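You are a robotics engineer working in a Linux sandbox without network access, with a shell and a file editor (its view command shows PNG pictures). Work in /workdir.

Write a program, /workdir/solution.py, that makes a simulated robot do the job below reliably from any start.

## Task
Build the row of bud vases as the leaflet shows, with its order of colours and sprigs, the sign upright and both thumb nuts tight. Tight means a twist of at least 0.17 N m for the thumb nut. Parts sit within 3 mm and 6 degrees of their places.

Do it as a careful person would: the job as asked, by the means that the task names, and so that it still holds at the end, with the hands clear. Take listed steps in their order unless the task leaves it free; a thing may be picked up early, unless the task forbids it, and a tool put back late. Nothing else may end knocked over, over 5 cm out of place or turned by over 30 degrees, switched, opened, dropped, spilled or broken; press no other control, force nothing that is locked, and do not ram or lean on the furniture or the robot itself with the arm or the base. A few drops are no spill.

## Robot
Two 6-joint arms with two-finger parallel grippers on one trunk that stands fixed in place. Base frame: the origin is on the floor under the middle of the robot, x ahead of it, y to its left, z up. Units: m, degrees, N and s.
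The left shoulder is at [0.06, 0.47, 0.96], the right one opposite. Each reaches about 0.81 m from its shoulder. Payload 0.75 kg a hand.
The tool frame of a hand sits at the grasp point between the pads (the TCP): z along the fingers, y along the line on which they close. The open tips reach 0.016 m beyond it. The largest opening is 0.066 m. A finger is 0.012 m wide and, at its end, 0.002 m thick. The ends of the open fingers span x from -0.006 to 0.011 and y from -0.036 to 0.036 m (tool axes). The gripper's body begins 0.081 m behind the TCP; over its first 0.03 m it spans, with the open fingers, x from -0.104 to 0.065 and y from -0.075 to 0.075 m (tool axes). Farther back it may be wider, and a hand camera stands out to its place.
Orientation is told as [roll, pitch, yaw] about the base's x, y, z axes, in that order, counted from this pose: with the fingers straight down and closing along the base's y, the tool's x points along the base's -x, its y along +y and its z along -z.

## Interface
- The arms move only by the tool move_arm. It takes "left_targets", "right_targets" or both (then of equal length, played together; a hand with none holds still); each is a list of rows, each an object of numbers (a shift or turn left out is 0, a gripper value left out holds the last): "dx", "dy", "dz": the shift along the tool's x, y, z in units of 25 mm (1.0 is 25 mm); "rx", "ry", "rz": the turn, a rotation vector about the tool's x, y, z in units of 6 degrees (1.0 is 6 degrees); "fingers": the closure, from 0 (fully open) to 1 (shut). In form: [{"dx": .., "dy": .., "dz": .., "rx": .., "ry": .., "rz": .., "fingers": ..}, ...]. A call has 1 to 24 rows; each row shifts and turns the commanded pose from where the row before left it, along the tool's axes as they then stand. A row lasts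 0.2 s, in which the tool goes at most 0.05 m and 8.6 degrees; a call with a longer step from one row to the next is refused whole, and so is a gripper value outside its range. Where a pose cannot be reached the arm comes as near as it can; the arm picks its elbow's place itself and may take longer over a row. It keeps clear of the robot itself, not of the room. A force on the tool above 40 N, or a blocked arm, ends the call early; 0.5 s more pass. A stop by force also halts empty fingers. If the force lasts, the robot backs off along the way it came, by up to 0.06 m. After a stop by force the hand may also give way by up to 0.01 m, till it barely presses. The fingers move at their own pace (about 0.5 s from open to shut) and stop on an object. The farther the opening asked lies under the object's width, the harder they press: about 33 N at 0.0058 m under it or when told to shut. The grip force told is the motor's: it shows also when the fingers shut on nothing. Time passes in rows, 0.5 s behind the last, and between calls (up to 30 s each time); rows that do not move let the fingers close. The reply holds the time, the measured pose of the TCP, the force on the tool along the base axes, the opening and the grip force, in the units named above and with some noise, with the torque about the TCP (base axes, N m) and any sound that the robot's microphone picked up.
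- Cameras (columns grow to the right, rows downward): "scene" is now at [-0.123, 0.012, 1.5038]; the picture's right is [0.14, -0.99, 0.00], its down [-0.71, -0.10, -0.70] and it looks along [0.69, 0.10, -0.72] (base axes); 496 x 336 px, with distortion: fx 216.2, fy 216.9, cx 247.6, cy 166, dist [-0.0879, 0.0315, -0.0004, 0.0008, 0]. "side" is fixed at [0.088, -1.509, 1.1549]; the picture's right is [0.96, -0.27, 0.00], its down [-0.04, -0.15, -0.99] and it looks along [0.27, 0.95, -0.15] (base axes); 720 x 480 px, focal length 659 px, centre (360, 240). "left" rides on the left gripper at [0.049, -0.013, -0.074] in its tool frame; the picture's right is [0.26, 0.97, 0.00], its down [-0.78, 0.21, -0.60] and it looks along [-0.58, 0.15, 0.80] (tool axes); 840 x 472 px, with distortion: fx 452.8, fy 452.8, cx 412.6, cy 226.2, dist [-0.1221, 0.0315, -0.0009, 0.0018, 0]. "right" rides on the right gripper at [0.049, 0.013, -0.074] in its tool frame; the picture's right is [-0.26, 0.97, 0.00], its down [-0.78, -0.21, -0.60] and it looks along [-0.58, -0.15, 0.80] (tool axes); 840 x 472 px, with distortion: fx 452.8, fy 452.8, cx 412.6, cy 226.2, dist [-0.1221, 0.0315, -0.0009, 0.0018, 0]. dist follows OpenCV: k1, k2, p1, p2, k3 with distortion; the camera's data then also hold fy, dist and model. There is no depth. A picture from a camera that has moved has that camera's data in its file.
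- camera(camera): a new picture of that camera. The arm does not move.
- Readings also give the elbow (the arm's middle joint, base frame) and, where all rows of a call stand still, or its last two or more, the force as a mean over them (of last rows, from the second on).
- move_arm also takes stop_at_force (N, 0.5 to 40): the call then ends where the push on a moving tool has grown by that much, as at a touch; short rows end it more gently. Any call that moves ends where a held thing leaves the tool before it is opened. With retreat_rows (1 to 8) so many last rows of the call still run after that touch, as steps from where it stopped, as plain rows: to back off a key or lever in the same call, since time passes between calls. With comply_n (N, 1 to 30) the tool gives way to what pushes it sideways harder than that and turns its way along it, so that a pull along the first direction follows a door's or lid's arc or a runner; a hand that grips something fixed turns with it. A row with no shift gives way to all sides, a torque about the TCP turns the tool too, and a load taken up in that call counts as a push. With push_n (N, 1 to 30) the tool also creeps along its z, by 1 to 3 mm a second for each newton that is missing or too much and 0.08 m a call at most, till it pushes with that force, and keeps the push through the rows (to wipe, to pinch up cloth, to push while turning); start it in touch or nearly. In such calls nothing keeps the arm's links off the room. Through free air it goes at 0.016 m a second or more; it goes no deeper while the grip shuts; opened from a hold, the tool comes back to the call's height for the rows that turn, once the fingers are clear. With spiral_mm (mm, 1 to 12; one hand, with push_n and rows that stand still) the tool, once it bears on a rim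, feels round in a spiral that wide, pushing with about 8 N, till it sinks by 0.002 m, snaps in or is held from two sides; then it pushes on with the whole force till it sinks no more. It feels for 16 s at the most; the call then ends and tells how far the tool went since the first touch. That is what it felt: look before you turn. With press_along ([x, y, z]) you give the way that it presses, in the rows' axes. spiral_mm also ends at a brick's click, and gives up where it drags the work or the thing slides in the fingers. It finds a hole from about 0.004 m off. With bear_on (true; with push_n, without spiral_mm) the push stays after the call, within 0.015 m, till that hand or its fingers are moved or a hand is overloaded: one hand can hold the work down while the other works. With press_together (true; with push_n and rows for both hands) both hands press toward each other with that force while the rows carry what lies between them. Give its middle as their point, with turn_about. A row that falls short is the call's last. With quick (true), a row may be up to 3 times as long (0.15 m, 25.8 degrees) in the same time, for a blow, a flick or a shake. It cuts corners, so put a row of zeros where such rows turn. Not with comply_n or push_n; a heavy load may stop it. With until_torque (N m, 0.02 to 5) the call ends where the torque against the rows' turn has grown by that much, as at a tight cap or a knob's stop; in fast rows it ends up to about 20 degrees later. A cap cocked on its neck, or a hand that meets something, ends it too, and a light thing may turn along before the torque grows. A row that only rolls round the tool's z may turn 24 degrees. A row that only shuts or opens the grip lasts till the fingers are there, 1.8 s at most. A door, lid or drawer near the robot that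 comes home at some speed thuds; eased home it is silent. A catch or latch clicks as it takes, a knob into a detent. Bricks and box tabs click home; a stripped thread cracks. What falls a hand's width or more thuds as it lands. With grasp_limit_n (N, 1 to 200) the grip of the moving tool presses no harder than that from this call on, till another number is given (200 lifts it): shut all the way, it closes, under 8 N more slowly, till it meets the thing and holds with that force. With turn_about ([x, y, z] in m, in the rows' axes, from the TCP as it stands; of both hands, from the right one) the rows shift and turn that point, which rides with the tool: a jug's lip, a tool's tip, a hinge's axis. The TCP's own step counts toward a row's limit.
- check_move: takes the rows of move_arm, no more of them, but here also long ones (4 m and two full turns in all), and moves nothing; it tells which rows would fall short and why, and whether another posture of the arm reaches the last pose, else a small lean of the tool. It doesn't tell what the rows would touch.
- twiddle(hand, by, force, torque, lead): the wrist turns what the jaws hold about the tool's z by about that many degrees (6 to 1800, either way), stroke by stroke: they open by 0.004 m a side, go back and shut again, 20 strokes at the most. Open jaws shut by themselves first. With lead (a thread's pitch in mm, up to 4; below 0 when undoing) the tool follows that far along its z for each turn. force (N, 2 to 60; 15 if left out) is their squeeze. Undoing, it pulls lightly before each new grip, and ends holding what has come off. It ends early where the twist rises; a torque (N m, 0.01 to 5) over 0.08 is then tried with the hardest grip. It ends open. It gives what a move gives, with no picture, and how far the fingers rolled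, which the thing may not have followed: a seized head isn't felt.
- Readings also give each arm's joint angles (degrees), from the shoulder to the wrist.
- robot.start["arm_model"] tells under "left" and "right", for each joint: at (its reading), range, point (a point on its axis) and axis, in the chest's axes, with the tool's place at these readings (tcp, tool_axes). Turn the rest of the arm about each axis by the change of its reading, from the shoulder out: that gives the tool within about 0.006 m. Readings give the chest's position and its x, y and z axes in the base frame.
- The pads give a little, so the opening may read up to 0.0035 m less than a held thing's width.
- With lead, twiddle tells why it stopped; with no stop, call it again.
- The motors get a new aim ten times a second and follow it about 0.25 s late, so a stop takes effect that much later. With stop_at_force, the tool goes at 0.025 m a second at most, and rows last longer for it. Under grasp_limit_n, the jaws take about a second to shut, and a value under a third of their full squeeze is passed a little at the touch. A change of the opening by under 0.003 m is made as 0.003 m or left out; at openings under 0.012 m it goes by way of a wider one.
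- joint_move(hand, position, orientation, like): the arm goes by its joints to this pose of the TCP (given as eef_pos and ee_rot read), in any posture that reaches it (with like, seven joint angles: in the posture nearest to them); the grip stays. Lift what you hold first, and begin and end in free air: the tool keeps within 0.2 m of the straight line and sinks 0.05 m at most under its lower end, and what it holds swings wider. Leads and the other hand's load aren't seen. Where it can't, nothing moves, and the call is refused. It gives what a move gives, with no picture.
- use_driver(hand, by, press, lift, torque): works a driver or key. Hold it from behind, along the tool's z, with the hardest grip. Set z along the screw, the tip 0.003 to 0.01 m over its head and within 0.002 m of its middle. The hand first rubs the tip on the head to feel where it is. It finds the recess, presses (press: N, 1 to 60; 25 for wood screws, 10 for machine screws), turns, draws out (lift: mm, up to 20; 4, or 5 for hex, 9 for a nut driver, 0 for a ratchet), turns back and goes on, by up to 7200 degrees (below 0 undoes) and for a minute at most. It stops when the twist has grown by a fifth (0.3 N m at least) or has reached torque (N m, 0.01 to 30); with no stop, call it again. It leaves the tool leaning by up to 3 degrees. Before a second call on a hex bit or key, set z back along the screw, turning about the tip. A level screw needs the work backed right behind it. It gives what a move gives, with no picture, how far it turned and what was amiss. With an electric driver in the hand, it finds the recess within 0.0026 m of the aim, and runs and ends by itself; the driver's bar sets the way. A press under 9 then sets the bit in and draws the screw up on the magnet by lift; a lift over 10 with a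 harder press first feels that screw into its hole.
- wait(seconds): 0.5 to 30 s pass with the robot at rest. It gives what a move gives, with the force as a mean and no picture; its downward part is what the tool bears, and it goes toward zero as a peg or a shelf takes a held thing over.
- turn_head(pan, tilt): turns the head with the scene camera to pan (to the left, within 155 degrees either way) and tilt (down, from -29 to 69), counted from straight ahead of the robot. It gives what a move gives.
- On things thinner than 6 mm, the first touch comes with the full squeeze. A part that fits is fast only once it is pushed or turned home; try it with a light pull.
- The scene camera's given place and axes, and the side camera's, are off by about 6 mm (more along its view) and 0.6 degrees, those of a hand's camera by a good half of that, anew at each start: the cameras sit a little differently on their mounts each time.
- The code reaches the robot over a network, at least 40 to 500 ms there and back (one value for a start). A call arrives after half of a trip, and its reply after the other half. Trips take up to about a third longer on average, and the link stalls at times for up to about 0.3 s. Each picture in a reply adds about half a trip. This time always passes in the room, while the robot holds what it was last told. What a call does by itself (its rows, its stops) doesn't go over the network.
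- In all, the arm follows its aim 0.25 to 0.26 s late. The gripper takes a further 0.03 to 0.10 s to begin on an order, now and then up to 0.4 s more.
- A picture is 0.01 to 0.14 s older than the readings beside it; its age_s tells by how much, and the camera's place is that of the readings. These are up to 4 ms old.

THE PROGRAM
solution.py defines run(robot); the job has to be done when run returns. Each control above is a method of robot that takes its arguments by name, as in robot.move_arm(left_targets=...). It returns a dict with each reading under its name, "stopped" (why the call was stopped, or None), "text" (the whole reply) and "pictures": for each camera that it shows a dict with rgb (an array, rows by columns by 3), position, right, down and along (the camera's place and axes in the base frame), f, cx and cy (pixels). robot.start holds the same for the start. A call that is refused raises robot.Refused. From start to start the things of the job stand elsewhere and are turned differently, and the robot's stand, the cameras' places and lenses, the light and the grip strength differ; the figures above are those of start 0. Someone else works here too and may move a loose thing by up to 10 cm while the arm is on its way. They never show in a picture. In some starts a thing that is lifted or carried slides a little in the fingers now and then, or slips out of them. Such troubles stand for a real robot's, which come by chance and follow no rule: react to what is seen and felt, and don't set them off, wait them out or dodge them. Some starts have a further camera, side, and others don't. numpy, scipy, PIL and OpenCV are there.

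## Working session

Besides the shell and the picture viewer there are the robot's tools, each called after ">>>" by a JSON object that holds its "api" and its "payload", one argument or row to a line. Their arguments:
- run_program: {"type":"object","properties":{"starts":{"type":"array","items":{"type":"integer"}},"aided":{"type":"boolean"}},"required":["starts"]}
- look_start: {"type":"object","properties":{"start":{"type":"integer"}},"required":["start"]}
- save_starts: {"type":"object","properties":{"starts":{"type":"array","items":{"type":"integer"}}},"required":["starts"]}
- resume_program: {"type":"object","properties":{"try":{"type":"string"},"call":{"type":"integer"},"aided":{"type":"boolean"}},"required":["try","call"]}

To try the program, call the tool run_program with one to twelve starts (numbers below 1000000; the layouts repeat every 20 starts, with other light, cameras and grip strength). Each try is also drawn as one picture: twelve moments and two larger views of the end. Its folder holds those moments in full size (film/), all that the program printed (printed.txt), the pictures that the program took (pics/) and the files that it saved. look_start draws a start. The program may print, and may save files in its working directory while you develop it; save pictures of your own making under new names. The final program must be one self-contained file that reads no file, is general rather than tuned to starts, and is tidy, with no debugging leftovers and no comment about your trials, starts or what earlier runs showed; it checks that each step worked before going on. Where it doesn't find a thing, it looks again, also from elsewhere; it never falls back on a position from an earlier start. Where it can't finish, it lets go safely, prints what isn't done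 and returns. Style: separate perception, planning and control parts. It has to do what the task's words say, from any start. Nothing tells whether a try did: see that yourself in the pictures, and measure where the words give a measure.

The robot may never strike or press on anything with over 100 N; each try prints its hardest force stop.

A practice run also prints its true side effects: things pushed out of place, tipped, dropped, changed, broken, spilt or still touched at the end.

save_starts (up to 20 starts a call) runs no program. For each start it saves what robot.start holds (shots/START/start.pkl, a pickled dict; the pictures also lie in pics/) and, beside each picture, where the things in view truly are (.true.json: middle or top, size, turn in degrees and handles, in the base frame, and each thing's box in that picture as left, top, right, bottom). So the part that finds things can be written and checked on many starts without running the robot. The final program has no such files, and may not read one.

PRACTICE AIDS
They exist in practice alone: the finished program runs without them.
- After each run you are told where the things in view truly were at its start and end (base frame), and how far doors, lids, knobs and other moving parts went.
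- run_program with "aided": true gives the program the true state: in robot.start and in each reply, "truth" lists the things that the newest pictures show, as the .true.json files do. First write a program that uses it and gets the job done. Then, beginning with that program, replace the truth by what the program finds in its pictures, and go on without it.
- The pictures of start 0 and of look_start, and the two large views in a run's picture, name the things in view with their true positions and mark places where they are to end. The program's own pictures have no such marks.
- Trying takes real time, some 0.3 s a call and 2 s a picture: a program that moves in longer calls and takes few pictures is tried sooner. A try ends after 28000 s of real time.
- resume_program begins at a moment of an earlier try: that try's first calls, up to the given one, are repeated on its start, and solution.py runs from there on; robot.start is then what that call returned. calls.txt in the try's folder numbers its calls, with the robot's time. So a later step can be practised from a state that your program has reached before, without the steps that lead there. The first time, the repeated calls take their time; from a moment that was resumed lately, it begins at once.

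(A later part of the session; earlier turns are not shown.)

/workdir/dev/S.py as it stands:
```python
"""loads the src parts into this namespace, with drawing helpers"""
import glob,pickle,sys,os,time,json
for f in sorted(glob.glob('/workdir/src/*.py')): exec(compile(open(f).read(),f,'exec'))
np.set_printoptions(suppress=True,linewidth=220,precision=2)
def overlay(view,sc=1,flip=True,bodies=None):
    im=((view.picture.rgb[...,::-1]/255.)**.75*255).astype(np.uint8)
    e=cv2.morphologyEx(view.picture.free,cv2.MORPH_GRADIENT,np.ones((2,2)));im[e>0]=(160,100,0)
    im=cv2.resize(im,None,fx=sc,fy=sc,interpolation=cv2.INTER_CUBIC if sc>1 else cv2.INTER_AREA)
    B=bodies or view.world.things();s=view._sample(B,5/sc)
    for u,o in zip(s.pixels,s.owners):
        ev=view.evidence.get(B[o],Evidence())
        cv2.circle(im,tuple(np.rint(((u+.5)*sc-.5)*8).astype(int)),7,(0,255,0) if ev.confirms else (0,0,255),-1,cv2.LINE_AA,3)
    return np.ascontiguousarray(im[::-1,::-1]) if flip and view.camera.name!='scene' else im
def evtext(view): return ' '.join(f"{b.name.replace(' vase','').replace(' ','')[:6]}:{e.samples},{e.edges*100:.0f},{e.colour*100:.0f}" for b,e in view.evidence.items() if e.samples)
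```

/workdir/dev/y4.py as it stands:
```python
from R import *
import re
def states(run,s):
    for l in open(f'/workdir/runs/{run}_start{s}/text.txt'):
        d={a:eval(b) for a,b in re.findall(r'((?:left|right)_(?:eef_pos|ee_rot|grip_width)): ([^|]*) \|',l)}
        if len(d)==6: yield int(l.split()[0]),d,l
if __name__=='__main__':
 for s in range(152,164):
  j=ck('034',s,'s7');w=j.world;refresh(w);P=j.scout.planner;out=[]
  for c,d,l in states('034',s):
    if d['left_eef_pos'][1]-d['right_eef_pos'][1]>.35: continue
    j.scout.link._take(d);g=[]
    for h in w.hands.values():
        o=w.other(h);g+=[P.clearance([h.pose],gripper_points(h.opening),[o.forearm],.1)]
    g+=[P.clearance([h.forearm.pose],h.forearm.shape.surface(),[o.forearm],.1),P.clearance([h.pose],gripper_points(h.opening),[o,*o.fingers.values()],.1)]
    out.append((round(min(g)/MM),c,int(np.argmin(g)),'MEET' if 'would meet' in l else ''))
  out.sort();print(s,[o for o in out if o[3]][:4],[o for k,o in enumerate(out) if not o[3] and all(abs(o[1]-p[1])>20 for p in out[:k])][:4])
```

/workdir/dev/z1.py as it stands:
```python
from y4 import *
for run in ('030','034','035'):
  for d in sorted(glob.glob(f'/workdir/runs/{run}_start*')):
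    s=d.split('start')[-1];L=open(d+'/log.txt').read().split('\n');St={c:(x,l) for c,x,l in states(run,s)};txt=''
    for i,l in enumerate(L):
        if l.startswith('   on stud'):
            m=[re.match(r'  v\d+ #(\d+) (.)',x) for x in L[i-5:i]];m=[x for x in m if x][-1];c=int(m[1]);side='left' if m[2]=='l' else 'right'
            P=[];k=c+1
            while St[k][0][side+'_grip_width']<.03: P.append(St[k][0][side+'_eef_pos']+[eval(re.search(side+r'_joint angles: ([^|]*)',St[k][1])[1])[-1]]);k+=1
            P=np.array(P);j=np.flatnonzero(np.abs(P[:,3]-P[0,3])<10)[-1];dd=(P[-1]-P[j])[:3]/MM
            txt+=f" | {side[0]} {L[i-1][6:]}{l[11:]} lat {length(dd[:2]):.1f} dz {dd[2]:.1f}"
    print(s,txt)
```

```bash
cd /workdir; cat src/l_handler.py
```

```text
# =====================================================================================
# Skills: picking parts up and setting them in their seats
# =====================================================================================

class Handler:
    def __init__(self, scout):
        self.scout, self.world = scout, scout.world
        self.planner, self.eyes = scout.planner, scout.eyes
        self.move, self.origin = None, None

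    @property
    def arm(self):
        return self.scout.arms[self.move.hand]

    def place(self, part, seat):
        if part.held or not seat.holds(part):
            self.bring(part, seat)
            self.release(part)

    def bring(self, part, seat):
        """Takes a part into a seat, by way of the table where no one grip will do, and holds on."""
        if not part.held:
            self.put_back()
        for _ in range(6):
            if not part.held:
                self._fetch(part, seat)
            self._insert(part)
            if self.move.seat is seat:
                return
            self.release(part)
        raise Setback(f"the {part.name} cannot be taken to its place")

    def release(self, part):
        """Lets go, draws the hand back and sees that the part stays."""
        arm, seat = self.arm, self.move.seat
        self.let_go(part)
        arm.slide(backed(arm.hand.pose, APPROACH))
        if part.kind == "sprig":
            self.world.unsettle(part, spread((2, 2, 0), (5, 5, 0)), part.at(0, 0, 60))
        view = self.eyes.track(arm.hand)
        seen = view.refit(part, (sliding(3, 3), spread(2, 2), spread(6, 5)), pose(part.position), 0.08)
        log("   released", d6(difference(part.pose, seat.pose @ self.move.turn)), ev(view, part))
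        if HANDLING[part.kind].slim or not (seen and seat.holds(part)):
            view = self._second_view()
            self.scout.require(view, *([] if seen and view.evidence[part].samples < 25 else [part]))
            log("   second", d6(difference(part.pose, seat.pose @ self.move.turn)), ev(view, part))
        if seat.depth and not seat.holds(part):
            part.located = False
            raise Setback(f"the {part.name} did not stay in its place")

    def let_go(self, part):
        seat, home = self.move.seat, self.move.seat.local @ self.move.turn
        self.arm.set_fingers((HANDLING[part.kind].openings[1] + self.move.hold.wider) * MM)
        if not seat.depth:
            home[:2, 3] = carry(inverse(seat.carrier.pose), part.position)[:2]
        doubt = spread((0.8, 0.8, 0.3), (0.5, 0.5 + abs(seat.lean) / DEG / 2, 1))
        self.world.put(part, seat.carrier, home, doubt)

    def recover(self):
        """After a setback: notes what has left the fingers, and raises the hands clear."""
        for hand, arm in self.scout.arms.items():
            part = self.world.held_by(hand)
            if part and not self._feels(part):
                self._lose(part)
            elif part and self.move.seat.binds and max(self.move.seat.misses(part)) < 3.5 * MM:
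                self.let_go(part)
            part = self.world.held_by(hand)
            if not part and hand.opening < 0.01:
                arm.set_fingers(0.012)
            if self.planner.room(hand, [hand.pose], 0.01) < 0.01:
                arm.slide(shifted(hand.pose, Z * self.planner.rise(part)) if part
                          else backed(hand.pose, APPROACH))

    def put_back(self):
        """Empties the hands."""
        for part in filter(None, map(self.world.held_by, self.scout.arms)):
            self._replan(part, self.origin)
            try:
                self._insert(part)
            except Setback:
                if not self._feels(part) or self.move.seat.misses(part)[1] > 0.01:
                    raise
                self._lower(part, 0)
            self.release(part)

    def wiggle(self, part, aside, radius, force):
        tool = self._above(part, self.move.seat.misses(part)[0] - MM, aside)
        path, reach = [], np.abs(HANDLING[part.kind].feet).max() * MM
        for angle in np.linspace(0, 4 * np.pi, 13)[1:]:
            turn = 0.7 * np.sin(1.5 * angle) / reach if reach else 0
            step = np.array([np.cos(angle), np.sin(angle), 0, 0, 0, turn]) * np.sin(angle / 4)
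            path.append(self.arm.hand.angles_for(displaced(tool, step * radius)))
        self.arm.follow(path, push=-Z * force)

    def _fetch(self, part, seat):
        try:
            # From where the hand takes the sign, its camera sees only the sign's edge.
            if part is self.world.sign and not self.scout.examine(part):
                raise Setback("the sign is not where it was")
            self.origin = self.planner.origin(part)
            move = self.planner.next_move(part, self.origin, seat)
            if move is None:
                raise Setback(f"there is no way to grip the {part.name}")
            self.move = move
            log(part.name, move.hand.side, "tilt", round(180 - tilt_of(move.tool) / DEG), mm(carry(move.tool, PAD)), mm(part.position), "" if move.seat is seat else "via table")
            self._close_in(part)
            self._grasp(part)
        except Setback:
            part.located = False
            raise
        self._lift(part)

    def _close_in(self, part):
        arm, expected = self.scout.use(self.move.hand), part.local @ self.move.tool
        arm.travel(backed(part.pose @ self.move.tool, APPROACH),
                   opening=max(self.move.opening, 0.04))
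        view = self.eyes.track(arm.hand)
        if part is self.world.sign:
            self.scout.require(view)
            return
        if view.evidence[part].edges < 0.6:
            view.refit(part, rockings(part), pose(part.position), 0.15)
        self.scout.require(view, part)
        if length(difference(part.local @ self.move.tool, expected)[:3]) > 6 * MM:
            log("   MOVED", d6(difference(part.local @ self.move.tool, expected)))
            raise Setback(f"the {part.name} is not quite where it was")

    def _grasp(self, part):
        arm, tool, handling = self.arm, self.move.tool, HANDLING[part.kind]
        if self.move.opening < 0.033:
            arm.set_fingers(self.move.opening)
            arm.slide(backed(part.pose @ tool, 0.015))
        arm.slide(part.pose @ tool)
        self.scout.require(self.eyes.look(arm.hand))
        arm.settle(part.pose @ tool, 0.9 * MM)
        arm.set_fingers(handling.shut * MM, handling.force)
        if not self._feels(part):
            log("   opening", arm.hand.opening)
            arm.set_fingers(max(self.move.opening, arm.hand.opening + 0.008))
            raise Setback(f"the fingers did not close on the {part.name}")

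    def _lift(self, part):
        hand = self.move.hand
        self.world.put(part, hand, inverse(hand.pose) @ part.pose, spread(0.7, (0.7, 1, 1.5)),
                       hand.pose @ pose(PAD))
        self._check_hold(part)
        upward = part.pose[:3, 2] if tilt_of(part.pose) < 10 * DEG else Z
        self.arm.slide(shifted(hand.pose, (self.origin.depth + HOVER) * upward), 0.006)
        self._check_hold(part)
        self._allow_for_slip(part)

    def _feels(self, part):
        handling, opening = HANDLING[part.kind], self.move.hand.opening / MM - self.move.hold.wider
        blocked = opening > handling.shut + 0.7 or self.arm.squeeze > 2
        return blocked and max(handling.shut, handling.width - 8) < opening < handling.width + 2.5

    def _lose(self, part):
        """A part that has slipped out is first looked for in the seat that it was over, if any."""
        tray = self.world.tray
        place = tray, inverse(tray.pose) @ part.pose
        for seat, turn in ((self.origin, np.eye(4)), (self.move.seat, self.move.turn)):
            if seat.misses(part)[1] < 8 * MM:
                place = seat.carrier, seat.local @ turn
        self.world.put(part, *place, np.zeros(6))
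        part.located = False

    def _check_hold(self, part, second_view=None):
        """Sees how a part lies in the fingers now."""
        hand = part.parent
        if not self._feels(part):
            raise Setback(f"the {part.name} has left the fingers")
        pad = hand.pose @ pose(PAD)
        self.world.unsettle(part, spread(0.2, 0.2), pad)
        view = second_view or self.eyes.track(hand)
        if second_view or not HANDLING[part.kind].slim:
            view.refit(part, (spread((2, 0.3, 2), (1, 3, 1)), spread((6, 0.5, 6), (2, 10, 2))), pad)
        log("   hold", hand.opening, d6(difference(part.local @ self.move.tool @ pose(PAD), pose(PAD))), ev(view, part, self.move.seat.carrier))
        return view

    def _allow_for_slip(self, part):
        """Plans anew for a part that has slid or swung in the fingers; tells whether it had to."""
        slip = difference(inverse(part.local) @ pose(PAD), self.move.tool @ pose(PAD))
        swung = length(slip[3:]) > 8 * DEG
        if slip[2] > HANDLING[part.kind].play * MM or (swung and self.move.seat.binds):
            return self._replan(part, self.origin)
        return swung and self._replan(part, self.move.seat, self.origin)

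    def _replan(self, part, *seats):
        move = self.planner.set_down(part, self.move.hold, seats)
        log("REPLAN", move and (move.seat is self.move.seat, move.seat is self.origin))
        self.move = move or self.move
        return move is not None

    def _second_view(self, swing=0):
        """The seat's mouth as the other hand sees it."""
        mouth = self.move.seat.pose[:3, 3] + Z * (self.move.seat.depth + 0.01)
        return self.scout.view(self.world.other(self.move.hand), mouth, 0.24, swing, 25)

    def _check_aim(self, part):
        """Makes sure of both the held part and its seat, if need be with the other hand's camera."""
        carrier, view = self.move.seat.carrier, self._check_hold(part)
        seat_seen = view.evidence[carrier].confirms or carrier not in self.world.parts
        part_seen = view.evidence[part].confirms and not HANDLING[part.kind].slim
        if not (seat_seen and part_seen):
            self.world.unsettle(part, spread((0.7, 0.3, 0.7), (0.7, 1.8, 0.7)),
                                part.parent.pose @ pose(PAD))
            views = (self._check_hold(part, self._second_view(swing)) for swing in (0, 30, -30))
            sure = part_seen or not self.move.seat.depth
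            view = next((view for view in views if sure or view.evidence[part].confirms), None)
            if view is None:
                self._replan(part, *({self.origin} - {self.move.seat}))
                raise Setback(f"the {part.name} is not seen in the fingers")
        self.scout.require(view, *([] if seat_seen else [carrier]))

    def _hover(self, part):
        for _ in range(3):
            self.scout.use(self.move.hand).travel(self._above(part, self.move.seat.depth + HOVER))
            self._check_aim(part)
            if not self._allow_for_slip(part):
                return
        raise Setback(f"the {part.name} keeps shifting in the fingers")

    def _insert(self, part):
        arm, feet = self.arm, np.array(HANDLING[part.kind].feet) * MM
        self._hover(part)
        for attempt in range(8):
            seat = self.move.seat
            aside = rotation(Z * attempt * 2.4) @ X * 0.5 * MM * np.sqrt(max(attempt - 1, 0))
            arm.settle(self._above(part, seat.depth + 3 * MM, aside), min(seat.slack / 2.7, 2 * MM),
                       carry(part.local, feet))
            if self._lower(part, aside) and seat.force:
                arm.press(seat.force)
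            self.world.unsettle(self.world.base, sliding(0.5, 0.2))
            self._check_hold(part, self._second_view() if part is self.world.sign else None)
            log("   in", mm(seat.misses(part)))
            if seat.binds or (seat.holds(part) and seat.misses(part)[0] < seat.slack):
                return
            arm.slide(self._above(part, seat.depth + 6 * MM), 5 * MM, push=np.zeros(3))
            self._check_aim(part)
            if self._allow_for_slip(part):
                self._hover(part)
        self._replan(part, self.origin)
        raise Setback(f"the {part.name} did not enter its place")

    def _above(self, part, height, aside=0):
        """The tool pose that has a held part so far above its place."""
        return shifted(self.move.seat.entry @ self.move.turn, Z * height + aside) @ inverse(part.local)

    def _lower(self, part, aside):
        """Goes down in short strides, and wiggles where the part catches; tells if it got home."""
        seat, stalls = self.move.seat, 0
        while (height := seat.misses(part)[0]) > 1.8 * MM and stalls < 2:
            log("   at", mm(seat.misses(part)))
            clear = 12 * MM < height < seat.depth - 12 * MM
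            stride = min(0.03, height - 7 * MM) if clear else 5.5 * MM
            goal = max(height - stride, -MM)
            self.arm.slide(self._above(part, goal, aside), stride / 2.5, push=np.zeros(3))
            if seat.misses(part)[0] > max(goal + 2 * MM + stride / 10, 1.8 * MM):
                log("   wiggle", mm(seat.misses(part)))
                self.wiggle(part, aside, (1.3 + 0.7 * stalls) * MM, min(2 + stalls, seat.force))
            stalls = stalls + 1 if seat.misses(part)[0] > height - MM else 0
        return stalls < 2
```

>>> {"api": "run_program", "payload": {
  "starts": [176,177]
}}

```text
start 176: the program ran to its end; ended at 1995 s after 884 calls; force stops 0; side effects: none; picture: runs/036_start176/film.png
truly, at the start (base frame, m): vase stand base middle [0.449, 0.017, 0.761], turned -91.0 degrees; square post middle [0.481, -0.248, 0.799], turned -91.0 degrees; square post middle [0.48, -0.328, 0.799], turned -91.0 degrees; red bud vase middle [0.578, 0.271, 0.796], turned -91.0 degrees; money plant sprig middle [0.644, -0.243, 0.835], turned -91.0 degrees; orange bud vase middle [0.493, 0.272, 0.796], turned -41.0 degrees; yellow silk flower middle [0.569, -0.237, 0.824], turned -91.0 degrees; white bud vase middle [0.578, 0.336, 0.796], turned 9.0 degrees; money plant sprig middle [0.644, -0.303, 0.835], turned -91.0 degrees; green bud vase middle [0.494, 0.402, 0.796], turned 59.0 degrees; yellow silk flower middle [0.568, -0.297, 0.824], turned -91.0 degrees; blue bud vase middle [0.579, 0.401, 0.796], turned 109.0 degrees; money plant sprig middle [0.643, -0.363, 0.835], turned -91.0 degrees; purple bud vase middle [0.493, 0.337, 0.796], turned 159.0 degrees; yellow silk flower middle [0.567, -0.357, 0.824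], turned -91.0 degrees; neck rail middle [0.579, 0.016, 0.768], turned -91.0 degrees
truly, at the end (base frame, m): vase stand base middle [0.448, 0.018, 0.761], turned -91.0 degrees; square post middle [0.462, 0.195, 0.805], turned 87.0 degrees; square post middle [0.458, -0.159, 0.805], turned -92.0 degrees; red bud vase middle [0.462, 0.153, 0.811], turned -121.0 degrees; money plant sprig middle [0.466, -0.067, 0.855], turned -53.0 degrees; orange bud vase middle [0.461, 0.099, 0.811], turned -59.0 degrees; yellow silk flower middle [0.459, -0.114, 0.845], turned -68.0 degrees; white bud vase middle [0.46, 0.045, 0.811], turned -21.0 degrees; money plant sprig middle [0.466, 0.04, 0.856], turned -62.0 degrees; green bud vase middle [0.459, -0.009, 0.811], turned 46.0 degrees; yellow silk flower middle [0.459, -0.007, 0.845], turned 155.0 degrees; blue bud vase middle [0.458, -0.063, 0.811], turned 81.0 degrees; money plant sprig middle [0.46, 0.146, 0.856], turned -136.0 degrees; purple bud vase middle [0.457, -0.117, 0.811], turned -172.0 degrees; yellow silk flower middle [0.463, 0.097, 0.845], turned -171.0 degrees; neck rail middle [0.46, 0.017, 0.843], turned -91.0 degrees
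a nut is tight: it took 0.26 N m
a nut is tight: it took 0.26 N m
done

start 177: the program ran to its end; ended at 2319 s after 900 calls; force stops 0; side effects: none; picture: runs/036_start177/film.png
truly, at the start (base frame, m): vase stand base middle [0.441, 0.018, 0.761], turned -89.0 degrees; square post middle [0.48, -0.246, 0.799], turned -89.0 degrees; square post middle [0.481, -0.326, 0.799], turned -89.0 degrees; red bud vase middle [0.562, 0.275, 0.796], turned -89.0 degrees; money plant sprig middle [0.643, -0.236, 0.835], turned -89.0 degrees; orange bud vase middle [0.477, 0.274, 0.796], turned -39.0 degrees; yellow silk flower middle [0.567, -0.233, 0.824], turned -89.0 degrees; white bud vase middle [0.561, 0.34, 0.796], turned 11.0 degrees; money plant sprig middle [0.644, -0.296, 0.835], turned -89.0 degrees; green bud vase middle [0.475, 0.404, 0.796], turned 61.0 degrees; yellow silk flower middle [0.568, -0.293, 0.824], turned -89.0 degrees; blue bud vase middle [0.56, 0.405, 0.796], turned 111.0 degrees; money plant sprig middle [0.645, -0.356, 0.835], turned -89.0 degrees; purple bud vase middle [0.476, 0.339, 0.796], turned 161.0 degrees; yellow silk flower middle [0.569, -0.353, 0.824], turned -89.0 degrees; neck rail middle [0.571, 0.02, 0.768], turned -89.0 degrees
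truly, at the end (base frame, m): vase stand base middle [0.442, 0.019, 0.761], turned -89.0 degrees; square post middle [0.451, 0.196, 0.805], turned 89.0 degrees; square post middle [0.456, -0.158, 0.805], turned -92.0 degrees; red bud vase middle [0.452, 0.155, 0.811], turned -105.0 degrees; money plant sprig middle [0.45, -0.059, 0.856], turned 171.0 degrees; orange bud vase middle [0.453, 0.101, 0.811], turned -56.0 degrees; yellow silk flower middle [0.454, -0.115, 0.845], turned -70.0 degrees; white bud vase middle [0.454, 0.045, 0.811], turned -21.0 degrees; money plant sprig middle [0.452, 0.038, 0.856], turned -134.0 degrees; green bud vase middle [0.454, -0.008, 0.811], turned 54.0 degrees; yellow silk flower middle [0.453, -0.005, 0.845], turned 164.0 degrees; blue bud vase middle [0.455, -0.063, 0.811], turned 95.0 degrees; money plant sprig middle [0.45, 0.147, 0.856], turned -138.0 degrees; purple bud vase middle [0.456, -0.117, 0.811], turned 178.0 degrees; yellow silk flower middle [0.456, 0.1, 0.845], turned -173.0 degrees; neck rail middle [0.453, 0.019, 0.843], turned -89.0 degrees
a nut is tight: it took 0.24 N m
a nut is tight: it took 0.26 N m
done
```

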